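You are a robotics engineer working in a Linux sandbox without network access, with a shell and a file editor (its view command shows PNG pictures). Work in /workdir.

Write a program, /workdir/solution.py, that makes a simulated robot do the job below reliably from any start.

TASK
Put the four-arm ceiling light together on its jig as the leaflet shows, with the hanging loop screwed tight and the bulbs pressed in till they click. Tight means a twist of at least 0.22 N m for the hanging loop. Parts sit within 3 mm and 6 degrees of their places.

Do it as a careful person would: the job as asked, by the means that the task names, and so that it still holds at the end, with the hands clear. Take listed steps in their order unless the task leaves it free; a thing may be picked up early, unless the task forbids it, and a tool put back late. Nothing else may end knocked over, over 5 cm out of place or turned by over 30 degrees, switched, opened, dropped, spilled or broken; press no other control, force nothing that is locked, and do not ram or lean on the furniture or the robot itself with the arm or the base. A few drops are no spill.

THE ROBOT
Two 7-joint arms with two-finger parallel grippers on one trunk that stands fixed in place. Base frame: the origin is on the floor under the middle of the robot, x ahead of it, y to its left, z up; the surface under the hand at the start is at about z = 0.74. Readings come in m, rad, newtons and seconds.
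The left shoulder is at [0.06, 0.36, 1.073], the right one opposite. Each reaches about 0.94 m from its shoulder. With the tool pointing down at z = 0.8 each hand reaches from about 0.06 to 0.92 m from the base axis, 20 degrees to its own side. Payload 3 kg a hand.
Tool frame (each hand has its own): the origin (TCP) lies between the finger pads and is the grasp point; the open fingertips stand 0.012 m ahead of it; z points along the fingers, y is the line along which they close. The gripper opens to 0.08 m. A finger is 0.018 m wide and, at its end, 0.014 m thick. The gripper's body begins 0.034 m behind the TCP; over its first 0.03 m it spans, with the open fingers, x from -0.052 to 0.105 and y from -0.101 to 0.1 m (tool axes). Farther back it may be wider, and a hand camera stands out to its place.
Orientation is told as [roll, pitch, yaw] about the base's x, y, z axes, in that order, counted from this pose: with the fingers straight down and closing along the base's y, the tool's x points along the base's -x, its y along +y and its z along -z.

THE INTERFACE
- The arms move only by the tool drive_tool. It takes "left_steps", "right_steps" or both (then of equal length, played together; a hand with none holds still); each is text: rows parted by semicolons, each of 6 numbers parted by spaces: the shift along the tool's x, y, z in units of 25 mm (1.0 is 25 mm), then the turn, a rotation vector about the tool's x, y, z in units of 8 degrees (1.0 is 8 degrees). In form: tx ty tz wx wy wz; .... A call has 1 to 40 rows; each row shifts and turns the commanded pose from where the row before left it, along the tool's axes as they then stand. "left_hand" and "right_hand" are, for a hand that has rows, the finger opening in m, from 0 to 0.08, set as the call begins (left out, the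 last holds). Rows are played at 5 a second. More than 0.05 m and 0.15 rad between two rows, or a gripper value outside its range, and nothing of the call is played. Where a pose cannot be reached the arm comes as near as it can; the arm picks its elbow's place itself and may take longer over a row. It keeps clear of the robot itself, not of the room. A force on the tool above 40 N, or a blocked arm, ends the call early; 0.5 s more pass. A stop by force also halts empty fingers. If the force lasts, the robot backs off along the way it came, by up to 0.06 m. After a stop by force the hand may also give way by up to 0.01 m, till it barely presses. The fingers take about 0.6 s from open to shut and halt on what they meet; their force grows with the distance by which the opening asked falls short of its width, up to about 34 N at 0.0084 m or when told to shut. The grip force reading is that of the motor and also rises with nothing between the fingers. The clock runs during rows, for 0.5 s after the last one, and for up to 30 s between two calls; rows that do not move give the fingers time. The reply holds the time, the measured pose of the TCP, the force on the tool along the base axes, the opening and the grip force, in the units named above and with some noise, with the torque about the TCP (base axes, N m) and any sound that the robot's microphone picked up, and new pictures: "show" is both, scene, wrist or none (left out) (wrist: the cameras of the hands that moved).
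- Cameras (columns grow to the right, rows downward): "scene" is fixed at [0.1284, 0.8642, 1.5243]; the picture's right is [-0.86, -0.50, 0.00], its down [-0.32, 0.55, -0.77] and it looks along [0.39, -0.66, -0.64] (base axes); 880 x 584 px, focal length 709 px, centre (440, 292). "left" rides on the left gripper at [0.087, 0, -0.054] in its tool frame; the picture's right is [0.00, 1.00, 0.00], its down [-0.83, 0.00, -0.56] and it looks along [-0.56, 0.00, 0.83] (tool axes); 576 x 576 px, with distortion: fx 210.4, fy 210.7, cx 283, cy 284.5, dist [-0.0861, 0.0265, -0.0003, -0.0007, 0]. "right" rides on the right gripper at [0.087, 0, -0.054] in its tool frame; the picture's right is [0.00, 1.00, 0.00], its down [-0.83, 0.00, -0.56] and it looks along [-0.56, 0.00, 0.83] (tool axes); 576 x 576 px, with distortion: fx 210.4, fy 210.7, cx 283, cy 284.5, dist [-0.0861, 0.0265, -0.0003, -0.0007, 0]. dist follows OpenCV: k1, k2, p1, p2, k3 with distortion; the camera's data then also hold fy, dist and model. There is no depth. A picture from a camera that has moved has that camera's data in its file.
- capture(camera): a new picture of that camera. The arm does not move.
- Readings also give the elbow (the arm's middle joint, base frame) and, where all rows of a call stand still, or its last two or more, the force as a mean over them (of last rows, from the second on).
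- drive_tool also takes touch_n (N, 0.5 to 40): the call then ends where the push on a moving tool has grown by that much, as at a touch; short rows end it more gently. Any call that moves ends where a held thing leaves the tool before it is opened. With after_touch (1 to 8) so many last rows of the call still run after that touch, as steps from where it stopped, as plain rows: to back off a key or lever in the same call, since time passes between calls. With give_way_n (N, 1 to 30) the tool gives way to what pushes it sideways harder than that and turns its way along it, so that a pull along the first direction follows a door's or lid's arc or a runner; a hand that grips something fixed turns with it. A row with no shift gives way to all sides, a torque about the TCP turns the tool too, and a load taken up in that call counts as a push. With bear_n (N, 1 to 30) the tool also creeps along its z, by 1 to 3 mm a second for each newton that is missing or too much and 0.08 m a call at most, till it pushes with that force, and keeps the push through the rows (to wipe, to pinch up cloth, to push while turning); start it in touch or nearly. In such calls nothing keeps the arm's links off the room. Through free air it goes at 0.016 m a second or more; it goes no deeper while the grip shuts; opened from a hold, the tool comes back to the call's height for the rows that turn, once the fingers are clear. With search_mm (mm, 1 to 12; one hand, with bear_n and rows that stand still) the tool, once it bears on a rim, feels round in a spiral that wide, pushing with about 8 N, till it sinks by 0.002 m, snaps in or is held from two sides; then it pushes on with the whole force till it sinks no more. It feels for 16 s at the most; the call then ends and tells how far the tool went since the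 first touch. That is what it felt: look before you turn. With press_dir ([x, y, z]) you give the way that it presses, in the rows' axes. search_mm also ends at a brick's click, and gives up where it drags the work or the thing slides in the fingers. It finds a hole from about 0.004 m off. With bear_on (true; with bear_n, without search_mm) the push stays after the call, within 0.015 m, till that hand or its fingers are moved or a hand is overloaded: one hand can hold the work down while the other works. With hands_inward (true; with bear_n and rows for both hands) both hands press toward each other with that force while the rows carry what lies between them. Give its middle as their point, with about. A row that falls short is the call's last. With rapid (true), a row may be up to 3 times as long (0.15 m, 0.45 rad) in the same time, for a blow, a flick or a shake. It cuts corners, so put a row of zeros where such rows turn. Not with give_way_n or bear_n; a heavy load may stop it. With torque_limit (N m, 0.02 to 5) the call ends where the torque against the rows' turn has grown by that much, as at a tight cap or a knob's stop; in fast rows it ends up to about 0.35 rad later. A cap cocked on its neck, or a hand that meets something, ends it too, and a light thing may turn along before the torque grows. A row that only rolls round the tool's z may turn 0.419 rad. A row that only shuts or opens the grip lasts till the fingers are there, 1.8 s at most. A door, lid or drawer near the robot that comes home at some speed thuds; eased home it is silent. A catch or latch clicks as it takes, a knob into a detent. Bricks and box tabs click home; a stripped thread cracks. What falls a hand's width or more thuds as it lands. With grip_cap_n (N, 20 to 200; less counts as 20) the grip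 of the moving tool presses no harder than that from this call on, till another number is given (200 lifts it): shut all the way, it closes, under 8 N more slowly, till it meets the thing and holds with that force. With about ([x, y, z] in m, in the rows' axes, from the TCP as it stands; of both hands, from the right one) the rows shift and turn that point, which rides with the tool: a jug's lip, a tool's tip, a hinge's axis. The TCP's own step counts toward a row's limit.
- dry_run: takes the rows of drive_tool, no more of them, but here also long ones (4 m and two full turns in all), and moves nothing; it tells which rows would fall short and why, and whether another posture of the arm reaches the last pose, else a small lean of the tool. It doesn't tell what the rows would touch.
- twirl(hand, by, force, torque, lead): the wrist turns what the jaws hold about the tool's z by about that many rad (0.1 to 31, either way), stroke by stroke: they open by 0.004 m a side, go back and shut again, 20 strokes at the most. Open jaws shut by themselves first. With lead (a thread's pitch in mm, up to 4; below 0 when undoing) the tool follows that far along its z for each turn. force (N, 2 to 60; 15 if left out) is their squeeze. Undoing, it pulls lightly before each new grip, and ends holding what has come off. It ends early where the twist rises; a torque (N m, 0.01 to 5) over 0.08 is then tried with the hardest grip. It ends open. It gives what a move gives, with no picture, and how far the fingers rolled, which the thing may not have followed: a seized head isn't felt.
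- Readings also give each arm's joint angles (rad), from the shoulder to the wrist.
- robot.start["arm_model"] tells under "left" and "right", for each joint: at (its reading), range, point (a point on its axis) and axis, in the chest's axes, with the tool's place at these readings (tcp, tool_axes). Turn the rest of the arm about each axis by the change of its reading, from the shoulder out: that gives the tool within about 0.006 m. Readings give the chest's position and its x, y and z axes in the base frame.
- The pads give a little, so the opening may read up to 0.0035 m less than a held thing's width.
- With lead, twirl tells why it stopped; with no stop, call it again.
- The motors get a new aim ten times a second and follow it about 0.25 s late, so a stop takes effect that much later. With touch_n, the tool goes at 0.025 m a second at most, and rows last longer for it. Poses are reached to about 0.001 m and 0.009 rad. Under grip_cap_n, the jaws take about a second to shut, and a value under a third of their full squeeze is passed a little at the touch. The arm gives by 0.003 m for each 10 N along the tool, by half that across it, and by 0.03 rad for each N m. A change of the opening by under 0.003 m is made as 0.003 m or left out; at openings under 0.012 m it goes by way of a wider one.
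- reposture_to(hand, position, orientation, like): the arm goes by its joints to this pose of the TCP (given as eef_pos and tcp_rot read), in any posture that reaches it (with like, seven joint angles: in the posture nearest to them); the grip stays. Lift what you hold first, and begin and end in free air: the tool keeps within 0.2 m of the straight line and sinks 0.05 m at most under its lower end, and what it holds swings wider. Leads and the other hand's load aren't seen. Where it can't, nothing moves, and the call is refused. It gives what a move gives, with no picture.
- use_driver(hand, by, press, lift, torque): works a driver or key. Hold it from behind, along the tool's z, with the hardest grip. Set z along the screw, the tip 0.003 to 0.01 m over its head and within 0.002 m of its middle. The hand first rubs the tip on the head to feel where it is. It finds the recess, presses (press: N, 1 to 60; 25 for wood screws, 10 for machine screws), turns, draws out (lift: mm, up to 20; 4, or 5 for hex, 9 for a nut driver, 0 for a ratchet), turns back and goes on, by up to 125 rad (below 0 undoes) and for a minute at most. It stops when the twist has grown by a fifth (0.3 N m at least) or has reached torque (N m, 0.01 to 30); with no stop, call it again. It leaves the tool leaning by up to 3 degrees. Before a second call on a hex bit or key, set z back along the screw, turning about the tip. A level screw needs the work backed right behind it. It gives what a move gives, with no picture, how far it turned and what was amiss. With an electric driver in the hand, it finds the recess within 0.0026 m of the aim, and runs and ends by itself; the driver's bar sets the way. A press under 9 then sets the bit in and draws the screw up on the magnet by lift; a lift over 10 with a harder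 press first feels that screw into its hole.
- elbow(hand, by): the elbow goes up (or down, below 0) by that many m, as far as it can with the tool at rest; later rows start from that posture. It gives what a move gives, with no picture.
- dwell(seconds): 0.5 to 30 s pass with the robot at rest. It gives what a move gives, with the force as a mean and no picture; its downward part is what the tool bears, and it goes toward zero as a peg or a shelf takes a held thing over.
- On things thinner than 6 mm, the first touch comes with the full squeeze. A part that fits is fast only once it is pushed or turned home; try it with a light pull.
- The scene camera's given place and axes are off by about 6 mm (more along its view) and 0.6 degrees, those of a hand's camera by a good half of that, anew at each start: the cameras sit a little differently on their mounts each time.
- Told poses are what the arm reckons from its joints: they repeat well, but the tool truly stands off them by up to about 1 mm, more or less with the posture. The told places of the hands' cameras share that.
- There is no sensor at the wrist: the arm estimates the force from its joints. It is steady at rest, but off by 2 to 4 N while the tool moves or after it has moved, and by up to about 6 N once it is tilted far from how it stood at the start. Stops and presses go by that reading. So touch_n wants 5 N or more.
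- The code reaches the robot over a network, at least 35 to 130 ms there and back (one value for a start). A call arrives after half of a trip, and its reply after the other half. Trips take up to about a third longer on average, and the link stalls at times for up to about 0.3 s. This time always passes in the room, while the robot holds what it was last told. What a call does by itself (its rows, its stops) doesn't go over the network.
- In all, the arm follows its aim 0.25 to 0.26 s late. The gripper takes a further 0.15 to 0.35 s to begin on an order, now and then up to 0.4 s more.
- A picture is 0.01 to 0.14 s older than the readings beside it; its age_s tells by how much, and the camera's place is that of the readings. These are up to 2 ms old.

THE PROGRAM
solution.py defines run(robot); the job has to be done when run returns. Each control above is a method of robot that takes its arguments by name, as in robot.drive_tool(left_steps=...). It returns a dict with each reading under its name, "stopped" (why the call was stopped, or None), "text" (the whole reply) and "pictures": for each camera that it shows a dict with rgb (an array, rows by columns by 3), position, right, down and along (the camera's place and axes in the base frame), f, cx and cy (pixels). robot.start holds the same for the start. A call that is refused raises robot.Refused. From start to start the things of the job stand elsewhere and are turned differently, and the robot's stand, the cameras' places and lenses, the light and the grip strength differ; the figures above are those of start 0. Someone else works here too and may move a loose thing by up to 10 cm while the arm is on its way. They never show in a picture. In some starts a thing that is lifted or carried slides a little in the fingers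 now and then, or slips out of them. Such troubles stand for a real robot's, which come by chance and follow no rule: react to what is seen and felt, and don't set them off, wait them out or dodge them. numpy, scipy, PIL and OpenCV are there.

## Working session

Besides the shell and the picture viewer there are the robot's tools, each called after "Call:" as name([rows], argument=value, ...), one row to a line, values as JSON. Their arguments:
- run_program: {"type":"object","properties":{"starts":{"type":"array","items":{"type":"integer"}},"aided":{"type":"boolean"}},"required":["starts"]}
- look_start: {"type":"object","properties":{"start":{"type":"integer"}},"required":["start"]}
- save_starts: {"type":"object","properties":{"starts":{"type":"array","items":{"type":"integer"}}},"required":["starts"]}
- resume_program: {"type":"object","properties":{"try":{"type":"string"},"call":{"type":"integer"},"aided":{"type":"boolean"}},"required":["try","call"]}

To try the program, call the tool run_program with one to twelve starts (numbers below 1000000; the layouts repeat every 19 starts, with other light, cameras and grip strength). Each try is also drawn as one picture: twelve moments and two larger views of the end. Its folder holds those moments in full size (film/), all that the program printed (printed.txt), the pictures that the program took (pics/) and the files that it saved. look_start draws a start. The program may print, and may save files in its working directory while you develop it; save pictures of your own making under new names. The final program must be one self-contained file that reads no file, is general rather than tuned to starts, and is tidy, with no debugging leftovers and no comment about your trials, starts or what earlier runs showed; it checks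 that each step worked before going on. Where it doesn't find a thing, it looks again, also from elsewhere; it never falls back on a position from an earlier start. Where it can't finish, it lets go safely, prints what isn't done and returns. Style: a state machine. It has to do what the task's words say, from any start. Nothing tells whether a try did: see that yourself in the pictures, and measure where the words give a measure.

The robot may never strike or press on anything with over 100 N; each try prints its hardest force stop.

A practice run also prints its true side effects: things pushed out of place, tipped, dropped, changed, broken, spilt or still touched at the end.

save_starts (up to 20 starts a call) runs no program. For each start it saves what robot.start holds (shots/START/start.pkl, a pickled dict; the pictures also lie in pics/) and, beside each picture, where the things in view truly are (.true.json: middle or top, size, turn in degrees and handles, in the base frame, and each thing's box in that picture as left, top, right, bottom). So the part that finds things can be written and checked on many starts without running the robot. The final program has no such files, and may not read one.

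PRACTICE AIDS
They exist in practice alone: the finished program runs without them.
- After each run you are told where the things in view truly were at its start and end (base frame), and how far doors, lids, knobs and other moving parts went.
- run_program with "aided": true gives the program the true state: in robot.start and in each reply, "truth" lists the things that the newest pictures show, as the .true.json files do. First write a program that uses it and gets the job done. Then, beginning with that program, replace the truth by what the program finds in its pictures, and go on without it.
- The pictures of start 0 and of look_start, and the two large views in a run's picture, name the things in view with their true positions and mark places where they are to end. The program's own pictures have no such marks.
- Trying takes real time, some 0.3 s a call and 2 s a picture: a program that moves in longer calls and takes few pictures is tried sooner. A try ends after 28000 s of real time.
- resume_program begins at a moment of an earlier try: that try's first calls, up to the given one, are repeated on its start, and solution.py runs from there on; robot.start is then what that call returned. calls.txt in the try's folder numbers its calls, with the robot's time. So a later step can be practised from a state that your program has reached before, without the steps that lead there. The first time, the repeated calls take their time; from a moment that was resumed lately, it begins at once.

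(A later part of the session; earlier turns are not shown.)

```bash
cd /workdir; cat src/a_head.py src/b_solids.py src/c_parts.py
```

```text
"""Puts the four-arm ceiling light together on its jig.

Order of the leaflet: arms, column, hanging loop, dishes, candle tubes, bulbs.

The hand cameras are calibrated on the grain of the bench.  Parts are found by
their colour and then measured by fitting their outlines to the pictures, on
the bench and again in the fingers.  Every grasp and move is checked against
what was seen.  A state machine at the end of this file runs the job.

Lengths are in metres, except in the drawings of the parts (millimetres).
A pose is a 4 x 4 matrix in the base frame.
"""
import collections
import enum
import functools
import math

import cv2
import numpy as np
from scipy import ndimage
from scipy.optimize import least_squares
from scipy.spatial import ConvexHull, cKDTree
from scipy.spatial.transform import Rotation

MM = 0.001
DEG = math.pi / 180
BENCH = 0.74
X, Y, Z = np.eye(3)
SIDES = ("left", "right")


# ---------------------------------------------------------------- geometry

def unit(v):
    return v / np.maximum(np.linalg.norm(v, axis=-1, keepdims=True), 1e-12)


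def turn(vector):
    """Rotation matrix of a rotation vector."""
    return cv2.Rodrigues(np.asarray(vector, float))[0]


def turn_vector(rotation):
    return Rotation.from_matrix(rotation).as_rotvec()


def pose(position=(0, 0, 0), rotation=np.eye(3)):
    matrix = np.eye(4)
    matrix[:3, :3] = rotation
    matrix[:3, 3] = position
    return matrix


def inverse(matrix):
    back = matrix[:3, :3].T
    return pose(-back @ matrix[:3, 3], back)


def apply(matrix, points):
    return points @ matrix[:3, :3].T + matrix[:3, 3]


def shifted(matrix, by):
    return pose(matrix[:3, 3] + by, matrix[:3, :3])


def turned_about(matrix, vector, pivot):
    rotation = turn(vector)
    return pose(pivot + rotation @ (matrix[:3, 3] - pivot), rotation @ matrix[:3, :3])


def angle_between(a, b):
    return math.atan2(np.linalg.norm(np.cross(a, b)), np.dot(a, b))


def turn_onto(a, b):
    """The shortest rotation vector that takes direction a to direction b."""
    return unit(np.cross(a, b)) * angle_between(a, b)


def wrap(angle):
    return (angle + math.pi) % (2 * math.pi) - math.pi


def heading(v):
    return math.atan2(v[1], v[0])


def level(angle):
    return np.array([math.cos(angle), math.sin(angle), 0.0])


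def tool_rotation(yaw=0.0, pitch=0.0, roll=0.0):
    return turn(Z * yaw) @ turn(Y * pitch) @ turn(X * roll) @ np.diag([-1.0, 1.0, -1.0])


def yaw_of(tool):
    return heading(tool[:3, 1]) - math.pi / 2


def apart(a, b):
    """The distance between two points, seen from above."""
    return np.linalg.norm(a[:2] - b[:2])


# ------------------------------------------------------------------ solids

class Lathe:
    """A solid turned about z.  Its section is a list of (radius, height),
    counter-clockwise; a third entry marks a corner that shows as a line."""

    CELL = 0.2 * MM

    def __init__(self, colour, *section):
        self.colour = colour
        self.section = np.array([p[:2] for p in section]) * MM
        self.lines = self.section[[len(p) > 2 for p in section]]
        self.corner = np.array([0.0, self.section[:, 1].min() - 10 * MM])
        self.size = np.ceil((self.section.max(0) + 10 * MM - self.corner) / self.CELL).astype(int)
        grid = np.stack(np.meshgrid(*map(np.arange, self.size), indexing="ij"), -1)
        grid = (grid + 0.5) * self.CELL + self.corner
        near = np.full(self.size, np.inf)
        inside = np.zeros(self.size, bool)
        for a, b in self.segments():
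            along = np.clip((grid - a) @ (b - a) / np.dot(b - a, b - a), 0, 1)
            near = np.minimum(near, np.linalg.norm(grid - a - along[..., None] * (b - a), axis=-1))
            if a[1] != b[1]:
                crossing = a[0] + (grid[..., 1] - a[1]) * (b[0] - a[0]) / (b[1] - a[1])
                inside ^= ((a[1] > grid[..., 1]) != (b[1] > grid[..., 1])) & (grid[..., 0] < crossing)
        self.table = np.where(inside, -near, near)

    def segments(self):
        pairs = zip(self.section, np.roll(self.section, -1, 0))
        return [(a, b) for a, b in pairs if a[0] > 0 or b[0] > 0]

    def distance(self, p):
        r = np.hypot(p[..., 0], p[..., 1]) / self.CELL
        z = (p[..., 2] - self.corner[1]) / self.CELL
        i, j = np.minimum(r, self.size[0] - 1), np.clip(z, 0, self.size[1] - 1)
        return self.table[i.astype(int), j.astype(int)] + np.hypot(r - i, z - j) * self.CELL

    def surface(self, step):
        rings = [circle(*p, step)[0] for a, b in self.segments() for p in spaced(a, b, step)]
        return np.vstack(rings)

    def edges(self, eye, step):
        found = [circle(r, z, step) for r, z in self.lines]
        reach, bearing = max(math.hypot(eye[0], eye[1]), 1e-6), heading(eye)
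        for a, b in self.segments():
            out, up = unit(np.array([b[1] - a[1], a[0] - b[0]]))
            cosine = (a[0] - up * (eye[2] - a[1]) / out) / reach if out > 0.2 else 2
            if abs(cosine) < 1:
                for side in (-1, 1):
                    radial = level(bearing + side * math.acos(cosine))
                    found.append(line(a[0] * radial + a[1] * Z, b[0] * radial + b[1] * Z, step))
        return found


class Block:
    """A box between two corners, turned about z by yaw."""

    def __init__(self, colour, low, high, yaw=0.0):
        self.colour = colour
        self.rotation = turn(Z * yaw)
        self.middle = (np.array(low) + high) / 2 * MM
        self.half = (np.array(high) - low) / 2 * MM

    def distance(self, p):
        q = np.abs(p @ self.rotation - self.middle) - self.half
        return np.linalg.norm(np.maximum(q, 0), axis=-1) + np.minimum(q.max(-1), 0)

    def surface(self, step):
        ticks = [np.linspace(-1, 1, math.ceil(2 * h / step) + 1) for h in self.half]
        grid = np.stack(np.meshgrid(*ticks), -1).reshape(-1, 3)
        return (grid[np.abs(grid).max(1) == 1] * self.half + self.middle) @ self.rotation.T

    def edges(self, eye, step):
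        found = []
        for axis in range(3):
            for signs in ((1, 1), (1, -1), (-1, 1), (-1, -1)):
                ends = [np.insert(signs, axis, s) * self.half + self.middle for s in (-1, 1)]
                found.append(line(*(np.array(ends) @ self.rotation.T), step))
        return found


class Ring:
    """A round wire ring that stands in the x-z plane."""

    def __init__(self, colour, height, radius, wire):
        self.colour = colour
        self.middle, self.radius, self.wire = Z * height * MM, radius * MM, wire * MM

    def distance(self, p):
        q = p - self.middle
        return np.hypot(np.hypot(q[..., 0], q[..., 2]) - self.radius, q[..., 1]) - self.wire

    def spokes(self, step):
        return circle(self.radius, 0, step)[0][:, [0, 2, 1]] / self.radius

    def surface(self, step):
        out = self.spokes(step)
        return np.vstack([self.middle + out * (self.radius + self.wire * math.cos(a))
                          + Y * self.wire * math.sin(a) for a in np.arange(6) * math.pi / 3])

    def edges(self, eye, step):
        out = self.spokes(step)
        core = self.middle + out * self.radius
        radial, axial = ((eye - core) * out).sum(1), eye[1]
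        spread = np.arccos(np.clip(self.wire / np.hypot(radial, axial), -1, 1))
        found = []
        for side in (-1, 1):
            angle = (np.arctan2(axial, radial) + side * spread)[:, None]
            normal = out * np.cos(angle) + Y * np.sin(angle)
            points = core + normal * self.wire
            found.append((points, unit(np.cross(normal, eye - points))))
        return found


def spaced(a, b, step):
    count = max(1, round(np.linalg.norm(b - a) / step))
    return a + ((np.arange(count) + 0.5) / count)[:, None] * (b - a)


def line(a, b, step):
    points = spaced(a, b, step)
    return points, np.tile(unit(b - a), (len(points), 1))


def circle(radius, height, step):
    count = max(8, round(2 * math.pi * radius / step))
    a = np.arange(count) * 2 * math.pi / count
    return (np.c_[radius * np.cos(a), radius * np.sin(a), np.full(count, height)],
            np.c_[-np.sin(a), np.cos(a), np.zeros(count)])


class Shape:
    """A union of solids, less the cuts."""

    def __init__(self, *solids, cuts=()):
        self.solids, self.cuts = solids, cuts
        patches = [solid.surface(3 * MM) for solid in solids]
        colours = np.concatenate([[s.colour] * len(p) for s, p in zip(solids, patches)])
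        points = np.vstack(patches)
        outer = np.abs(self.distance(points)) < 0.3 * MM
        self.points, self.colours = points[outer], colours[outer]
        self.middle = (self.points.min(0) + self.points.max(0)) / 2
        self.radius = np.linalg.norm(self.points - self.middle, axis=1).max() + MM

    def distance(self, p):
        near = np.min([solid.distance(p) for solid in self.solids], 0)
        for cut in self.cuts:
            near = np.maximum(near, -cut.distance(p))
        return near

    def hides(self, points, eye, margin=-0.25 * MM):
        """Which of the points this shape hides from the eye (all in its own frame)."""
        ray = unit(eye - points)
        closest = ((self.middle - points) * ray).sum(1)
        miss = np.linalg.norm(points + closest[:, None] * ray - self.middle, axis=1)
        half = np.sqrt(np.maximum((self.radius + margin) ** 2 - miss ** 2, 0))
        gone = np.maximum(closest - half, 0.5 * MM)
        end = np.minimum(closest + half, np.linalg.norm(eye - points, axis=1))
        hidden = np.zeros(len(points), bool)
        going = np.flatnonzero(gone < end)
        while len(going):
            clear = self.distance(points[going] + gone[going, None] * ray[going]) - margin
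            hidden[going] = clear < 0
            gone[going] += np.maximum(clear, 1.2 * MM)
            going = going[(clear >= 0) & (gone[going] < end[going])]
        return hidden

    def outline(self, eye, step):
        """Points and directions of the lines that an eye sees of the shape."""
        found = [e for solid in (*self.solids, *self.cuts) for e in solid.edges(eye, step)]
        points, tangents = (np.vstack(column) for column in zip(*found))
        outer = np.abs(self.distance(points)) < 0.2 * MM
        points, tangents = points[outer], tangents[outer]
        seen = ~self.hides(points, eye)
        return points[seen], tangents[seen]


# --------------------------------------------------- drawings of the parts

LINE = "line"
BRASS, BLACK, PALE, WOOD = range(4)
QUARTERS = [k * math.pi / 2 for k in range(4)]

JIG = Shape(
    Lathe(BRASS, (0, 25), (38, 25), (38, 58.8, LINE), (3.9, 58.8), (3.9, 155.2, LINE), (0, 155.2)),
    Lathe(WOOD, (0, 0), (46, 0), (46, 25, LINE), (0, 25)),
    *[Block(WOOD, (101, -14, -1), (129, 14, 35), a) for a in QUARTERS],
    *[Block(WOOD, (0, -14, -1), (105, 14, 9), a) for a in QUARTERS],
    cuts=[Block(BRASS, (13.9, -5.1, 48), (38, 5.1, 58.8), a) for a in QUARTERS]
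    + [Block(BRASS, (14.2, -4.8, 48.3), (40, 4.8, 60), a) for a in QUARTERS])

RACK = Shape(Block(WOOD, (-45, -45, -1), (45, 45, 15)),
             *[Block(BLACK, (23.5, 23.5, 10), (32.5, 32.5, 15.1), a) for a in QUARTERS])

SLEEVE = Shape(Lathe(WOOD, (19, 0), (28, 0), (28, 144), (25, 150), (20, 150, LINE), (19, 149)),
               Lathe(BLACK, (0, 0), (19.5, 0), (19.5, 149), (0, 149)))

ARM = Shape(
    Block(BRASS, (-100.5, -4.5, 13.2), (0, 4.5, 24.2)),
    Block(BRASS, (-100.5, -4.5, 0), (-88.6, 4.5, 14)),
    Lathe(BRASS, (0, 0), (10.7, 0, LINE), (6, 6), (8.8, 10), (8.8, 23), (12.9, 26), (12.9, 29, LINE), (0, 29)),
    Lathe(BLACK, (0, 28), (8.45, 28), (8.45, 73.8), (7.3, 75), (6.1, 75, LINE), (5.4, 73.5), (5.4, 63), (0, 63)))

COLUMN = Shape(
    Lathe(BRASS, (4.4, 0), (38, 0), (38, 3, LINE), (14, 11), (8.5, 16), (11.5, 20), (15.8, 32), (16.8, 42),
          (12.5, 56), (8.2, 70), (12, 79), (12, 85, LINE), (4.4, 85, LINE)))

LOOP = Shape(
    Lathe(BRASS, (0, 12), (4.3, 12), (4.3, 0, LINE), (10.45, 0, LINE), (10.45, 13, LINE), (6.5, 18.8), (0, 18.8)),
    Ring(BRASS, 31.7, 13.5, 2.6))

DISH = Shape(
    Lathe(PALE, (9.15, 0, LINE), (18, 0), (28.7, 6), (28.7, 14.3, LINE), (26, 14.3, LINE), (25.5, 8), (17, 4),
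          (9.15, 4, LINE)))

TUBE = Shape(Lathe(PALE, (9.4, 0, LINE), (11.75, 0, LINE), (11.75, 41.2, LINE), (9.4, 41.2, LINE)))

BULB = Shape(
    Lathe(PALE, (0, 0), (4.7, 0, LINE), (4.7, 13.5), (0, 13.5)),
    Lathe(PALE, (0, 12.5), (5.4, 12.5), (10.3, 17.5), (12.4, 24), (12.3, 31), (9.7, 43), (5.7, 52), (1.7, 58),
          (0, 58.5)))

SOCKET_RADIUS = 115 * MM    # from the rod to a socket of the finished light
POST_TOP = 35 * MM          # heights on the jig, over the bench
HUB_TOP = 59 * MM
ROD_TIP = 155 * MM
COLUMN_TOP = 85 * MM        # over its own foot
CUP_TOP = 29 * MM           # heights on an arm, over its foot
DISH_FLOOR = 33 * MM
BULB_FOOT = 64.5 * MM
BULB_TIP = 58.5 * MM        # over its own foot
THREAD = 6.5 * MM           # how far over its seat the loop rests before it is screwed down
PITCH = 1 * MM


FINGER = np.array([(12, 9, 0, 14.3), (-6, 9, 0, 14.5), (-7, 9, 7, 15), (-22, 10.3, 14, 26), (-35, 10.5, 13, 26.5)]) * MM


def finger_sections(opening):
    """Corners of the cross-sections of both fingers, tip first, in the tool frame."""
    return np.array([[[(front * half, side * (opening / 2 + y), z)
                       for front, y in ((1, inner), (1, outer), (-1, outer), (-1, inner))]
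                      for z, half, inner, outer in FINGER] for side in (-1, 1)])
```

```bash
cd /workdir; cat src/h_space.py src/i_plan.py
```

```text
# -------------------------------------------------------------- free space

CELL = 2 * MM
MAP_LOW, MAP_HIGH = np.array([0.28, -0.92]), np.array([1.12, 0.92])
MARGINS = np.array([0, 2, 4, 6, 10, 16, 24]) * MM
CARD_SLOPE = 2.4    # a leaflet leans back: its rise for each unit behind its foot


def disc(radius):
    return cv2.getStructuringElement(cv2.MORPH_ELLIPSE, (2 * radius + 1,) * 2)


def cells_of(points):
    """Indices into the flattened maps of the bench."""
    rows, columns = np.rint((MAP_HIGH - MAP_LOW) / CELL).astype(int)
    i = np.clip((points[..., 0] - MAP_LOW[0]) / CELL + 0.5, 0, rows - 1).astype(np.int32)
    return i * columns + np.clip((points[..., 1] - MAP_LOW[1]) / CELL + 0.5, 0, columns - 1).astype(np.int32)


def map_clutter(views, known):
    """Two maps of the bench: the heights of the things of unknown shape, and where the bench is bare."""
    def layers(things, heights):
        depths = [view.free_depth(things) for view in views]
        return agreement(views, depths, MAP_LOW, MAP_HIGH - CELL, heights, 2 * CELL)

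    def opened(mask):
        return cv2.morphologyEx(np.uint8(mask), cv2.MORPH_OPEN, np.ones((3, 3))) > 0

    _, in_view = next(layers([], [0.0]))
    ground, _ = next(layers(known, [4 * MM]))
    standing = opened((ground[..., 3] > 65) | (in_view < 0.1))
    bare = ~standing & (cv2.blur(ground[..., BLACK], (5, 5)) < 100)
    across = MAP_LOW[1] + np.arange(bare.shape[1]) * 2 * CELL
    bare &= (across < max(thing.middle[1] for thing in known)) & (across > min(thing.middle[1] for thing in known))
    top = np.zeros(standing.shape, np.float32)
    heights = np.array([4, 14, 24, 34, 46, 60, 80, 100, 120, 140, 165, 190, 220, 250, 280, 300]) * MM
    for (mean, weights), above in zip(layers(known, heights[:-1]), heights[1:]):
        foreign = np.where(weights < 0.1, 255, mean[..., 3])
        standing = opened(standing & (foreign > 100))
        top[standing & (foreign > 170)] = above
    top = cv2.morphologyEx(top, cv2.MORPH_OPEN, np.ones((3, 3)))
    _, _, boxes, _ = cv2.connectedComponentsWithStats(np.uint8(opened(ground[..., 3] > 120))[:180])
    for column, row, wide, deep, _ in boxes[1:]:
        if wide * 2 * CELL > 0.25 and deep * 2 * CELL > 0.04 and row > 25:
            area = slice(row - 2, None), slice(column, column + wide)
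            card = ground[area][..., 3] > 120
            foot = ndimage.grey_opening(np.pad(opened(card).argmax(0), 20, constant_values=len(card)), 21)[20:-20]
            behind = (np.arange(len(card))[:, None] - foot + 0.5) * 2 * CELL
            top[area] = np.clip(behind * CARD_SLOPE, 0, heights[-1])
    top[0] = 0
    top = cv2.dilate(top, np.ones((3, 3)))
    return [np.kron(coarse, np.ones((2, 2), coarse.dtype)) for coarse in (top, bare)]


def box_points(low, high, step):
    return Block(WOOD, low, high).surface(step * MM).astype(np.float32)


def ball_points(radius, count):
    height = np.linspace(-1, 1, count)
    angle = np.arange(count) * math.pi * (3 - math.sqrt(5))
    ring = np.sqrt(1 - height ** 2)
    return radius * np.c_[ring * np.cos(angle), ring * np.sin(angle), height]


@functools.lru_cache
def finger_points(opening):
    """Points on the surface of both fingers, in the tool frame."""
    sections = finger_sections(opening)
    weights = [[(1 - a) * (1 - b), (1 - a) * b, a * b, a * (1 - b)]
               for a in np.linspace(0, 1, 6) for b in np.linspace(0, 1, 5)]
    rim = np.array([w for w in weights if min(w) == 0])
    shares = np.linspace(0, 1, 5)[1:, None, None, None, None]
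    slices = (sections[:, :-1] * (1 - shares) + sections[:, 1:] * shares).reshape(-1, 4, 3)
    return np.vstack([*(weights @ sections[:, 0]), *(rim @ slices)]).astype(np.float32)


HAND_POINTS = np.vstack([
    box_points((-21, -102, -70), (21, 102, -34), 6),        # the gripper's body
    box_points((-24, -101, -160), (24, 101, -70), 10),
    box_points((-26, -50, -65), (26, 50, -36), 8),
    box_points((-32, -40, -105), (32, 40, -65), 10),
    box_points((-54, -18, -84), (-26, 18, -44), 7),         # its plug
    box_points((32, -8, -98), (76, 8, -70), 7),             # the camera's bracket
    box_points((76, -15, -85), (114, 15, -48), 7),          # the camera
    *[circle(48 * MM, -depth * MM, 12 * MM)[0].astype(np.float32) for depth in range(104, 200, 12)]])
LINK_POINTS = ball_points(48 * MM, 40).astype(np.float32)
OTHER_ARM = np.array([(0.06, 0.36, 1.073), (0.30, 0.60, 1.25)])     # its shoulder and its parked hand


class Terrain:
    """A map of heights.  What is clear of it can also be lifted straight up."""

    def __init__(self, clutter, things):
        top = np.where(clutter > 0, BENCH + clutter, 0).astype(np.float32)
        for thing in things:
            points = apply(thing.place, thing.shape.points)
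            np.maximum.at(top.reshape(-1), cells_of(points), points[:, 2])
        top = cv2.morphologyEx(top, cv2.MORPH_CLOSE, np.ones((3, 3)))
        self.top = top
        self.grown = [cv2.dilate(top, disc(round(margin / CELL))).ravel() + np.float32(margin) for margin in MARGINS]

    def room(self, points):
        """The margin that each set of points keeps from everything on the bench; below 0 if none."""
        cells, heights = cells_of(points), points[..., 2]
        room, going = np.full(len(points), -1.0), np.arange(len(points))
        for margin, top in zip(MARGINS, self.grown):
            going = going[(heights[going] > top[cells[going]]).all(1)]
            room[going] = margin
        return room


def carried(tools, points):
    """Points of the tool frame at many poses of the tool."""
    tools = tools.astype(np.float32)
    return points.astype(np.float32) @ tools[:, :3, :3].transpose(0, 2, 1) + tools[:, None, :3, 3]


def tightness(room):
    return np.where(room < 0, np.inf, (6 * MM / (room + 2 * MM)) ** 2)


def crowding(tools, terrain, near=None, seats=None):
    """How little room the hand has at each pose.

    near: the fingers and their load, in the tool frame.
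    seats: for each pose, the spot on the light round which the parts are made to pass the hand."""
    cost = np.where(tools[:, 2, 2] < -math.cos(66 * DEG), 0.0, np.inf)
    for which in np.array_split(np.arange(len(tools)), len(tools) // 200 + 1):
        if near is not None:
            cost[which] += tightness(terrain.room(carried(tools[which], near)))
        which = which[cost[which] < np.inf]
        body = carried(tools[which], HAND_POINTS)
        if seats is not None:
            body[np.linalg.norm(body[..., :2] - seats[which, None, :2].astype(np.float32), axis=-1) < 36 * MM, 2] = 9
        cost[which] += np.where(body[..., 2].min(1) > BENCH + 4 * MM, 2 * tightness(terrain.room(body)), np.inf)
    return cost


def strain(chain, tools, terrain, costs):
    """Adds to the costs of poses how near the joints come to their limits, and rules out those where a link is in the way."""
    going, total = np.flatnonzero(costs < np.inf), np.full(len(tools), np.inf)
    if len(going):
        angles, leeway = chain.solve(tools[going])
        _, joints, _ = chain.forward(angles)
        flange, wrist, elbow = tools[going, :3, 3] - 0.2 * tools[going, :3, 2], joints[:, 5], joints[:, 3]
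        middles = np.stack([flange, *[wrist + (elbow - wrist) * k / 5 for k in range(4)]], 1)
        links = (middles[:, :, None].astype(np.float32) + LINK_POINTS).reshape(len(going), -1, 3)
        clear = (leeway > 0.06) & (terrain.room(links) == MARGINS[-1]) & (links[..., 2].min(1) > BENCH + 0.03)
        for point in OTHER_ARM * [1, -np.sign(chain.points[0, 1]), 1]:
            clear &= np.linalg.norm(middles - point, axis=-1).min(1) > 0.29
        total[going[clear]] = costs[going[clear]] + (0.15 / leeway[clear]) ** 2
    return total


def route(chain, start, end, terrain, near):
    """Poses that lead up from start, across as low as is safe, and down to end; or None."""
    floor = max(min(start[2, 3], end[2, 3]), BENCH + 0.07)
    heights = np.arange(floor, max(floor + 0.01, BENCH + 0.43), 0.035)
    ends = [pose(np.r_[tool[:2, 3], max(height, tool[2, 3])], tool[:3, :3]) for tool in (start, end) for height in heights]
    angles, leeway = (each.reshape(2, len(heights), -1) for each in chain.solve(ends))
    best, best_cost = None, np.inf
    for k, height in enumerate(heights):
        tops = [max(np.flatnonzero(np.cumprod(leeway[side, :k + 1, 0] > 0.06)), default=0) for side in (0, 1)]
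        first, last = angles[0, tops[0]], angles[1, tops[1]]
        middle = chain.forward((first + last)[None] / 2)[0][0]
        middle[2, 3] = max(middle[2, 3], height)
        for pull in (0, 0.15):
            via, via_leeway = chain.solve([shifted(middle, -pull * level(heading(middle[:3, 3] - chain.points[0])))])
            if via_leeway[0] < 0.06:
                continue
            postures = np.vstack([np.linspace(a, b, math.ceil(np.abs(b - a) @ JOINT_STEPS) + 2)
                                  for a, b in ((first, via[0]), (via[0], last))])
            path = chain.forward(postures)[0]
            cost = strain(chain, path, terrain, crowding(path, terrain, near)).max() + 1.5 * (height - floor) + 2 * pull
            if carried(path, near)[..., 2].min() > BENCH + 0.015 and cost < best_cost:
                best, best_cost = [ends[tops[0]], *path[1:-1], ends[len(heights) + tops[1]], end], cost
        if best_cost < 1.5 * (height - floor) + 0.45:
            break
    return best


def lowered(chain, path, terrain, near):
    """The same route as low over the bench as is safe, so that a load cannot fall far."""
    drops = np.arange(0, 0.3, 0.012)
    tools = np.array([shifted(tool, -Z * drop) for tool in path[:-1] for drop in drops])
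    costs = crowding(tools, terrain, near)
    costs[(costs > 0.23) | (carried(tools, near)[..., 2].min(1) < BENCH + 0.025)] = np.inf
    costs = strain(chain, tools, terrain, costs).reshape(-1, len(drops))
    safe = (costs < np.inf) & (costs < costs[:, :1] + 0.3)
    points = tools[::len(drops), :3, 3]
    heights = ndimage.maximum_filter1d(points[:, 2] - drops[np.cumprod(safe[:, 1:], 1).sum(1)], 3)
    heights = (heights - 0.025 * np.abs(np.subtract.outer(*[np.arange(len(points))] * 2))).max(1)
    return [shifted(tool, Z * min(height - tool[2, 3], 0)) for tool, height in zip(path, heights)] + path[-1:]


JOINT_STEPS = np.array([22, 18, 0, 14, 7, 7, 7])    # poses on a route for each rad of a joint


# ---------------------------------------------------------------- planning

class Grip:
    """A way to hold a part, in millimetres and degrees.

    along, out, aside: where the tool stands: along the part's axis, along its x, and along the line of closing.
    skew: by how much the fingers are turned from closing square across a lying part.
    tips: how far they stay over the bench at least.
    flat: whether they must close square to the plane of a standing part.
    fits: whether the part can be put on the light like this, or only be moved."""

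    def __init__(self, along, width, pitch, gap, cost, fits, out=0, aside=0, skew=0, tips=2, flat=False):
        self.point, self.width, self.aside, self.tips = np.array([out, 0, along]) * MM, width * MM, aside * MM, tips * MM
        self.pitch, self.skew, self.cost, self.fits, self.flat = pitch * DEG, skew * DEG, cost, fits, flat
        self.opening = min(self.width + 2 * gap * MM, 0.08)

    def tool(self, place, yaw):
        rotation = tool_rotation(yaw, self.pitch)
        if stands(place):
            rotation = turn(turn_onto(Z, place[:3, 2])) @ rotation
        point = apply(place, self.point) + rotation[:, 1] * self.aside
        lowest = BENCH + self.tips - (finger_sections(self.opening)[:, 0] @ rotation[2]).min()
        return pose(np.r_[point[:2], max(point[2], lowest)], rotation)

    def tools(self, place):
        if stands(place) and not self.flat:
            return [self.tool(place, yaw) for yaw in YAWS]
        yaw = heading(place[:3, 0 if stands(place) else 2]) + self.skew
        return [self.tool(place, yaw), self.tool(place, yaw + math.pi)]

    def follow(self, tool, before, place):
        """The pose of the tool that was planned for one place of the part, for a place near it."""
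        axis = 0 if stands(before) else 2
        return self.tool(place, yaw_of(tool) + heading(place[:3, axis]) - heading(before[:3, axis]))

    def backed_off(self, tool, by):
        """A pose on the way by which the hand comes."""
        return shifted(tool, Z * by)


class Pinch(Grip):
    """The last resort for a part in any attitude: the hand comes along its own axis, from any side."""

    def __init__(self, shape, along, width, out=0, spins=range(0, 360, 15), lay=np.eye(3)):
        super().__init__(along, width, 0, 6, 7, False, out, tips=1)
        self.shape = shape
        self.rotations = lay @ np.array([tool_rotation(spin * DEG, pitch) for spin in spins for pitch in YAWS])

    def tools(self, place):
        rotations = place[:3, :3] @ self.rotations
        rotations = rotations[(rotations[:, 2, 2] < -0.5) & (np.abs(rotations[:, 2, 1]) < 0.6)]
        point = apply(place, self.point)
        tips = (rotations[:, 2] @ finger_sections(self.opening).reshape(-1, 3).T).min(1)
        raised = np.maximum(BENCH + self.tips - tips - point[2], 0)[:, None]
        on_pads = (np.abs(raised * rotations[:, 2]) < [11 * MM, 3 * MM, 11 * MM]).all(1)
        tools = [pose(origin, rotation) for origin, rotation in zip(point + Z * raised[on_pads], rotations[on_pads])]
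        return np.reshape([tool for tool in tools if self.passes(inverse(tool) @ place)], (-1, 4, 4))

    def passes(self, hold):
        """Whether the open hand slides over the part without touching it."""
        x, y, z = apply(hold, self.shape.points).T
        fingers = (np.abs(x) < 13 * MM) & (np.abs(y) > self.opening / 2 - MM) & (z < 15 * MM)
        return not np.any(fingers | (z < np.where(np.abs(x) < 29 * MM, -31 * MM, -41 * MM)))

    def follow(self, tool, before, place):
        return place @ inverse(before) @ tool

    def backed_off(self, tool, by):
        return tool @ pose(-Z * by)


HOVER = 0.07    # the distance from which a part is measured before it is taken
LEANS = (0, -20, 20, -35, 35, 45)
SLIGHT = (0, -12, 12)
YAWS = np.arange(24) * 15 * DEG


def grips(along, width, cost=0.0, pitches=LEANS, fitting=(), **how):
    """Grips at several pitches, with wide and narrow gaps between the open fingers and the part."""
    upright = fitting[0] if fitting else 0
    return [Grip(along, width, pitch, gap, cost + extra + 0.4 * ((pitch - upright * (pitch in fitting)) / 35) ** 2,
                 pitch in fitting, **how)
            for pitch in pitches for gap, extra in ((7, 0), (3.5, 0.8), (2, 2.5))]


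def mirrored(along, width, cost, pitches=LEANS, aside=0, skew=0, square=0, tips=2):
    return [grip for sign in (-1, 1)
            for grip in grips(along, width, cost, pitches, aside=sign * aside, skew=square + sign * skew, tips=tips)]


STANDING_GRIPS = {
    ARM: (grips(66, 16.9, fitting=LEANS)
          + [grip for out in (-45, -75) for grip in grips(19, 9, 3, out=out, flat=True)]),      # by the bar
    COLUMN: grips(79, 24, fitting=LEANS),
    LOOP: grips(40, 6, fitting=LEANS, flat=True),
    DISH: (grips(17, 57.4, fitting=LEANS)
           + grips(0, 57.4, 1.5, tips=10)                   # over a leg of the jig
           + mirrored(0, 4.5, 3, SLIGHT, aside=26.5, tips=10)),     # by the wall
    TUBE: grips(34, 23.5, fitting=LEANS) + grips(47, 23.5, 1.5, (0, -20, 20))}
LYING_GRIPS = {
    ARM: (grips(62, 16.9, fitting=(45,)) + mirrored(62, 24, 2, skew=25)
          + [grip for out in (-35, -55, -75) for grip in grips(18.7, 11, 2, out=out, skew=90, tips=1)]),
    COLUMN: grips(42, 33.6, fitting=(45,)),
    DISH: grips(10, 57.4, fitting=(45,)),
    TUBE: grips(30, 23.5, fitting=(45,)) + grips(20.6, 41.2, 1.5, skew=90),
    LOOP: (grips(8, 20.9, fitting=(45,)) + mirrored(6, 25, 1.5, skew=25)
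           + grips(4, 20.9, 3, tips=10) + mirrored(4, 25, 4, skew=25, tips=10)
           + grips(31.7, 32.2, 2, SLIGHT, tips=1) + mirrored(31.7, 32.2, 2, SLIGHT, skew=35, tips=1)    # by the ring
           + grips(24, 47.8, 3, skew=90, tips=1)),          # end to end
    BULB: (grips(29, 24.8, fitting=(45, 35)) + mirrored(28, 31, 1.5, skew=25) + grips(27, 24.8, 3, tips=10)
           + grips(3, 9.4, 2)                               # by the cap
           + grips(29.2, 58.5, 2.5, skew=90) + mirrored(29.2, 58.5, 4, skew=10, square=90)
           + mirrored(29.2, 73, 5, aside=7, square=90) + mirrored(29.2, 73, 5, aside=7, skew=10, square=90)
           + mirrored(29.2, 73, 5, aside=7, skew=-10, square=90))}


PINCHES = [Pinch(ARM, 66, 16.9), Pinch(ARM, 45, 16.9),
           *[Pinch(ARM, 18.7, 11, out, range(0, 360, 90), turn(Y * math.pi / 2)) for out in (-30, -50, -70)],
           Pinch(COLUMN, 79, 24), Pinch(COLUMN, 42, 33.6), Pinch(COLUMN, 1.5, 76),
           Pinch(LOOP, 7, 20.9), Pinch(LOOP, 31.7, 32.2, spins=range(0, 360, 90)),
           Pinch(DISH, 6, 57.4), Pinch(DISH, 13, 57.4),
           *[Pinch(TUBE, along, 23.5) for along in (8, 20, 33)], Pinch(BULB, 28, 24.8), Pinch(BULB, 7, 9.4)]


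def stands(place):
    return place[2, 2] > 0.7


def flipped(place):
    return place[2, 2] < -0.7


def grips_for(shape, place):
    usual = {} if flipped(place) else STANDING_GRIPS if stands(place) else LYING_GRIPS
    return usual.get(shape, []) + [pinch for pinch in PINCHES if pinch.shape is shape]


class Move:
    """A plan to take a thing with a hand and to put it at a goal: on a seat of the light, or aside.

    With a taker, the thing is handed over on the way, and that hand puts it at the goal."""

    def __init__(self, cost=np.inf, thing=None, hand=None, grip=None, tool=None, goal=None, seat=None, taker=None):
        self.cost, self.thing, self.hand, self.grip, self.tool = cost, thing, hand, grip, tool
        self.goal, self.seat, self.taker = goal, seat, taker

    @property
    def hold(self):
        """The pose of the thing in the tool frame."""
        return inverse(self.tool) @ self.thing.place


def cheapest(moves):
    return min([Move(), *moves], key=lambda move: move.cost)


def takes(hands, thing, terrain, fitting=False, enough=0.0):
    """The ways in which the hands can take a thing, the best first.

    Grips that cost more in themselves than one already found, by over enough, are left out."""
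    choice, moves = [grip for grip in grips_for(thing.shape, thing.place) if grip.fits or not fitting], []
    for tier in sorted({int(grip.cost) for grip in choice}):
        if cheapest(moves).cost + enough < tier:
            break
        batch = [(grip, np.array(grip.tools(thing.place))) for grip in choice if int(grip.cost) == tier]
        used = [grip for grip, tools in batch for _ in tools]
        costs = np.concatenate([grip.cost + crowding(tools, terrain, finger_points(grip.opening)) for grip, tools in batch])
        tools = np.vstack([tools for _, tools in batch])
        for k in [k for k in np.flatnonzero(costs < np.inf) if isinstance(used[k], Pinch)]:
            way = np.array([used[k].backed_off(tools[k], HOVER * share) for share in (0.25, 0.5, 1)])
            costs[k] += crowding(way, terrain, finger_points(used[k].opening)).max()
        for hand in hands:
            totals = strain(hand.chain, tools, terrain, costs + 0.25 * hand.parked)
            for failed in hand.failures:
                totals += 3 * (np.abs(tools - failed) < [0.3, 0.3, 0.3, 0.015]).all((1, 2))
            moves += [Move(cost, thing, hand, grip, tool) for cost, grip, tool in zip(totals, used, tools) if cost < np.inf]
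    return sorted(moves, key=lambda move: move.cost)


def distinct(moves, count):
    """The first moves that differ in their hand or in how the thing sits in it, apart from a round thing's turn."""
    chosen = []
    for move in moves:
        axes = slice(0 if move.thing.shape is ARM else 2, 3)
        if len(chosen) < count and all(other.hand is not move.hand or np.abs(other.hold - move.hold)[:3, axes].max() > 0.1
                                       for other in chosen):
            chosen.append(move)
    return chosen


def best_seating(hand, shape, holds, seats, terrain):
    """Of all holds (with their costs), seats and turns on them the least awkward: its cost, hold, goal and seat."""
    spins = [pose(rotation=turn(Z * yaw)) for yaw in ([0] if shape is ARM else YAWS)]
    ways = [(k, seat.place @ spin, seat) for k in range(len(holds)) for seat in seats for spin in spins]
    tools = np.array([goal @ inverse(holds[k][1]) for k, goal, _ in ways])
    costs = crowding(tools, terrain, seats=np.array([goal[:3, 3] for _, goal, _ in ways]))
    costs = strain(hand.chain, tools, terrain, costs + [holds[k][0] for k, _, _ in ways])
    return costs.min(), *ways[costs.argmin()]


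def plan_fitting(hands, thing, seats, terrain):
    """The best move that takes a thing straight to one of the seats."""
    best, options = Move(), takes(hands, thing, terrain, True, 2)
    if thing.shape is ARM:
        for move in options:
            move.cost += 2.5 * (move.hold[0, 0] > 0.55)     # its bar would be hidden behind the fingers
    options = distinct(sorted(options, key=lambda move: move.cost), 80 if thing.shape is ARM else 8)
    for hand in hands:
        own = [move for move in options if move.hand is hand and move.cost < best.cost]
        if own:
            cost, k, goal, seat = best_seating(hand, thing.shape, [(m.cost, m.hold) for m in own], seats, terrain)
            best = cheapest([best, Move(cost, thing, hand, own[k].grip, own[k].tool, goal, seat)])
    return best


def open_spots(terrain, bare, radius, middle):
    """Spots of the bare bench with room for a thing of this radius, the roomiest and nearest first."""
    room = cv2.distanceTransform(np.uint8(np.pad(bare & (terrain.top == 0), 1)), cv2.DIST_L2, 5)[1:-1, 1:-1] * CELL
    spots = MAP_LOW + np.argwhere(np.ones_like(room[::10, ::10])) * 10 * CELL
    room = room[::10, ::10].ravel() - radius
    worth = np.where(room > 0.025, np.minimum(room, 0.07) - 0.06 * np.linalg.norm(spots - middle[:2], axis=1), -np.inf)
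    chosen = []
    while len(chosen) < 16 and worth.max() > -np.inf:
        chosen.append(spots[worth.argmax()])
        worth[np.linalg.norm(spots - chosen[-1], axis=1) < 0.085] = -np.inf
    return chosen


def equal_holds(take):
    """The hold of a take; for a pinched round part those turns of it in which the fingers close along its x."""
    if not isinstance(take.grip, Pinch) or take.thing.shape not in ROUND:
        return [take.hold]
    return [take.hold @ pose(rotation=turn(Z * (heading(take.hold[1]) + half))) for half in (0, math.pi)]


def plan_aside(hands, thing, seats, terrain, later_terrain, bare):
    """The best move that sets a thing down where it can be taken later and fitted to one of the seats."""
    options, best = distinct(takes(hands, thing, terrain, enough=2), 16), Move()
    spots = open_spots(later_terrain, bare, thing.shape.radius, thing.middle) if options else []
    for rest in [rest for rest in RESTS if rest.shape is thing.shape and rest.slack <= 1 and spots]:
        places = np.array([rest.at(spot, yaw) for spot in spots for yaw in YAWS[::2]])
        if stands(thing.place) and not stands(places[0]):
            continue
        later = np.min([cost_from(hand, thing.shape, places, seats, later_terrain) for hand in hands], 0)
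        later = later + np.linalg.norm(places[:, :2, 3] - thing.middle[:2], axis=1)
        for take, hold in [(take, hold) for take in options for hold in equal_holds(take)]:
            tools, fingers = places @ inverse(hold), finger_points(take.grip.opening)
            if take.cost + later.min() + 0.3 < best.cost and apply(tools[0], fingers)[:, 2].min() > BENCH - 0.012:
                costs = strain(take.hand.chain, tools, terrain, take.cost + later + crowding(tools, terrain, fingers))
                goal = tools[costs.argmin()] @ take.hold
                best = cheapest([best, Move(costs.min(), thing, take.hand, take.grip, take.tool, goal)])
    return best


def plan_turning_over(hands, thing, terrain, bare):
    """The best move that takes a dish from behind and lets the other hand set it down the right way up."""
    places = np.array([UPRIGHT[DISH].at(spot, yaw) for yaw in YAWS[::2]
                       for spot in open_spots(terrain, bare, DISH.radius, thing.middle)]).reshape(-1, 4, 4)
    tools, options, best = places @ inverse(HANDED_OVER), takes(hands, thing, terrain), Move()
    for giver, taker in (hands, hands[::-1]):
        take = cheapest(move for move in options if move.hand is giver and move.hold[2, 2] > 0.98)
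        if take.thing and len(places):
            costs = strain(taker.chain, tools, terrain, take.cost + crowding(tools, terrain, finger_points(0.072)))
            best = cheapest([best, Move(costs.min(), thing, giver, take.grip, take.tool, places[costs.argmin()], taker=taker)])
    return best


HANDED_OVER = inverse(STANDING_GRIPS[DISH][0].tool(pose(Z * BENCH), 0)) @ pose(Z * BENCH)     # a dish in the taker's hand


def cost_from(hand, shape, places, seats, terrain):
    """What it would cost a hand to fit a part from each of the places (twelve headings at each spot)."""
    if flipped(places[0]):
        return np.full(len(places), 8.0)
    grip = min(grips_for(shape, places[0]), key=lambda grip: (not grip.fits, grip.cost))
    tools = np.array([grip.tool(place, heading(place[:3, 0 if stands(place) else 2])) for place in places])
    costs = strain(hand.chain, tools, terrain, crowding(tools, terrain, finger_points(grip.opening)))
    if stands(places[0]):
        costs = np.repeat(costs.reshape(-1, 12).min(1), 12)
    if not grip.fits:
        return costs + 5
    spins = [pose(rotation=turn(Z * yaw)) for yaw in (YAWS if shape is ARM and stands(places[0]) else [0])]
    holds = [(0, inverse(tools[0]) @ places[0] @ spin) for spin in spins]
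    return costs + min(best_seating(hand, shape, holds, seats, terrain)[0], 4)


def viewpoints(hands, spot, terrain, count):
    """The hand that can best look at a spot of the bench from several sides, with its poses."""
    tools = np.array([pose(np.r_[spot[:2], BENCH + height] - back * level(yaw), tool_rotation(yaw))
                      for back, height in ((0.04, 0.16), (0.05, 0.23), (0.17, 0.19), (0.28, 0.24)) for yaw in YAWS])
    eyes = tools[:, :3, 3] + 0.087 * tools[:, :3, 0]
    near = crowding(tools, terrain, finger_points(0.08)) + 6 * np.linalg.norm(eyes - np.r_[spot[:2], BENCH], axis=1)
    choices = []
    for hand in hands:
        costs, chosen, total = strain(hand.chain, tools, terrain, near), [], 0
        for _ in range(count):
            best = costs.argmin()
            chosen, total = chosen + [tools[best]] * int(costs[best] < np.inf), total + min(costs[best], 20)
            costs = costs + 3 * np.exp(-(np.linalg.norm(eyes - eyes[best], axis=1) / 0.12) ** 2)
        order = np.argsort(hand.chain.solve(chosen)[0][:, 6]) if chosen else []
        choices.append((total + 1.5 * hand.parked, hand, [chosen[k] for k in order]))
    return min(choices, key=lambda choice: choice[0])[1:]


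def plan_pushing(hands, point, terrain):
    """The hand that can best press straight down on a point with the tip of one shut finger, and its pose."""
    tools = np.array([pose(point + Z * 12 * MM + level(yaw + math.pi / 2) * 7 * MM, tool_rotation(yaw)) for yaw in YAWS])
    costs = np.array([strain(hand.chain, tools, terrain, crowding(tools, terrain) + hand.parked) for hand in hands])
    which, best = np.unravel_index(costs.argmin(), costs.shape)
    return hands[which], tools[best]


def plan_screwing(hands, ring, terrain):
    """The hand that can best turn the loop in half turns, and the yaw at which its strokes end."""
    tools = np.array([pose(ring, tool_rotation(yaw)) for yaw in YAWS])
    choices = []
    for hand in hands:
        costs = strain(hand.chain, tools, terrain, crowding(tools, terrain))
        for k, yaw in enumerate(YAWS):
            choices.append((np.roll(costs, 3 - k)[:17].max(), hand, yaw))
    return min(choices, key=lambda choice: choice[0])[1:]
```

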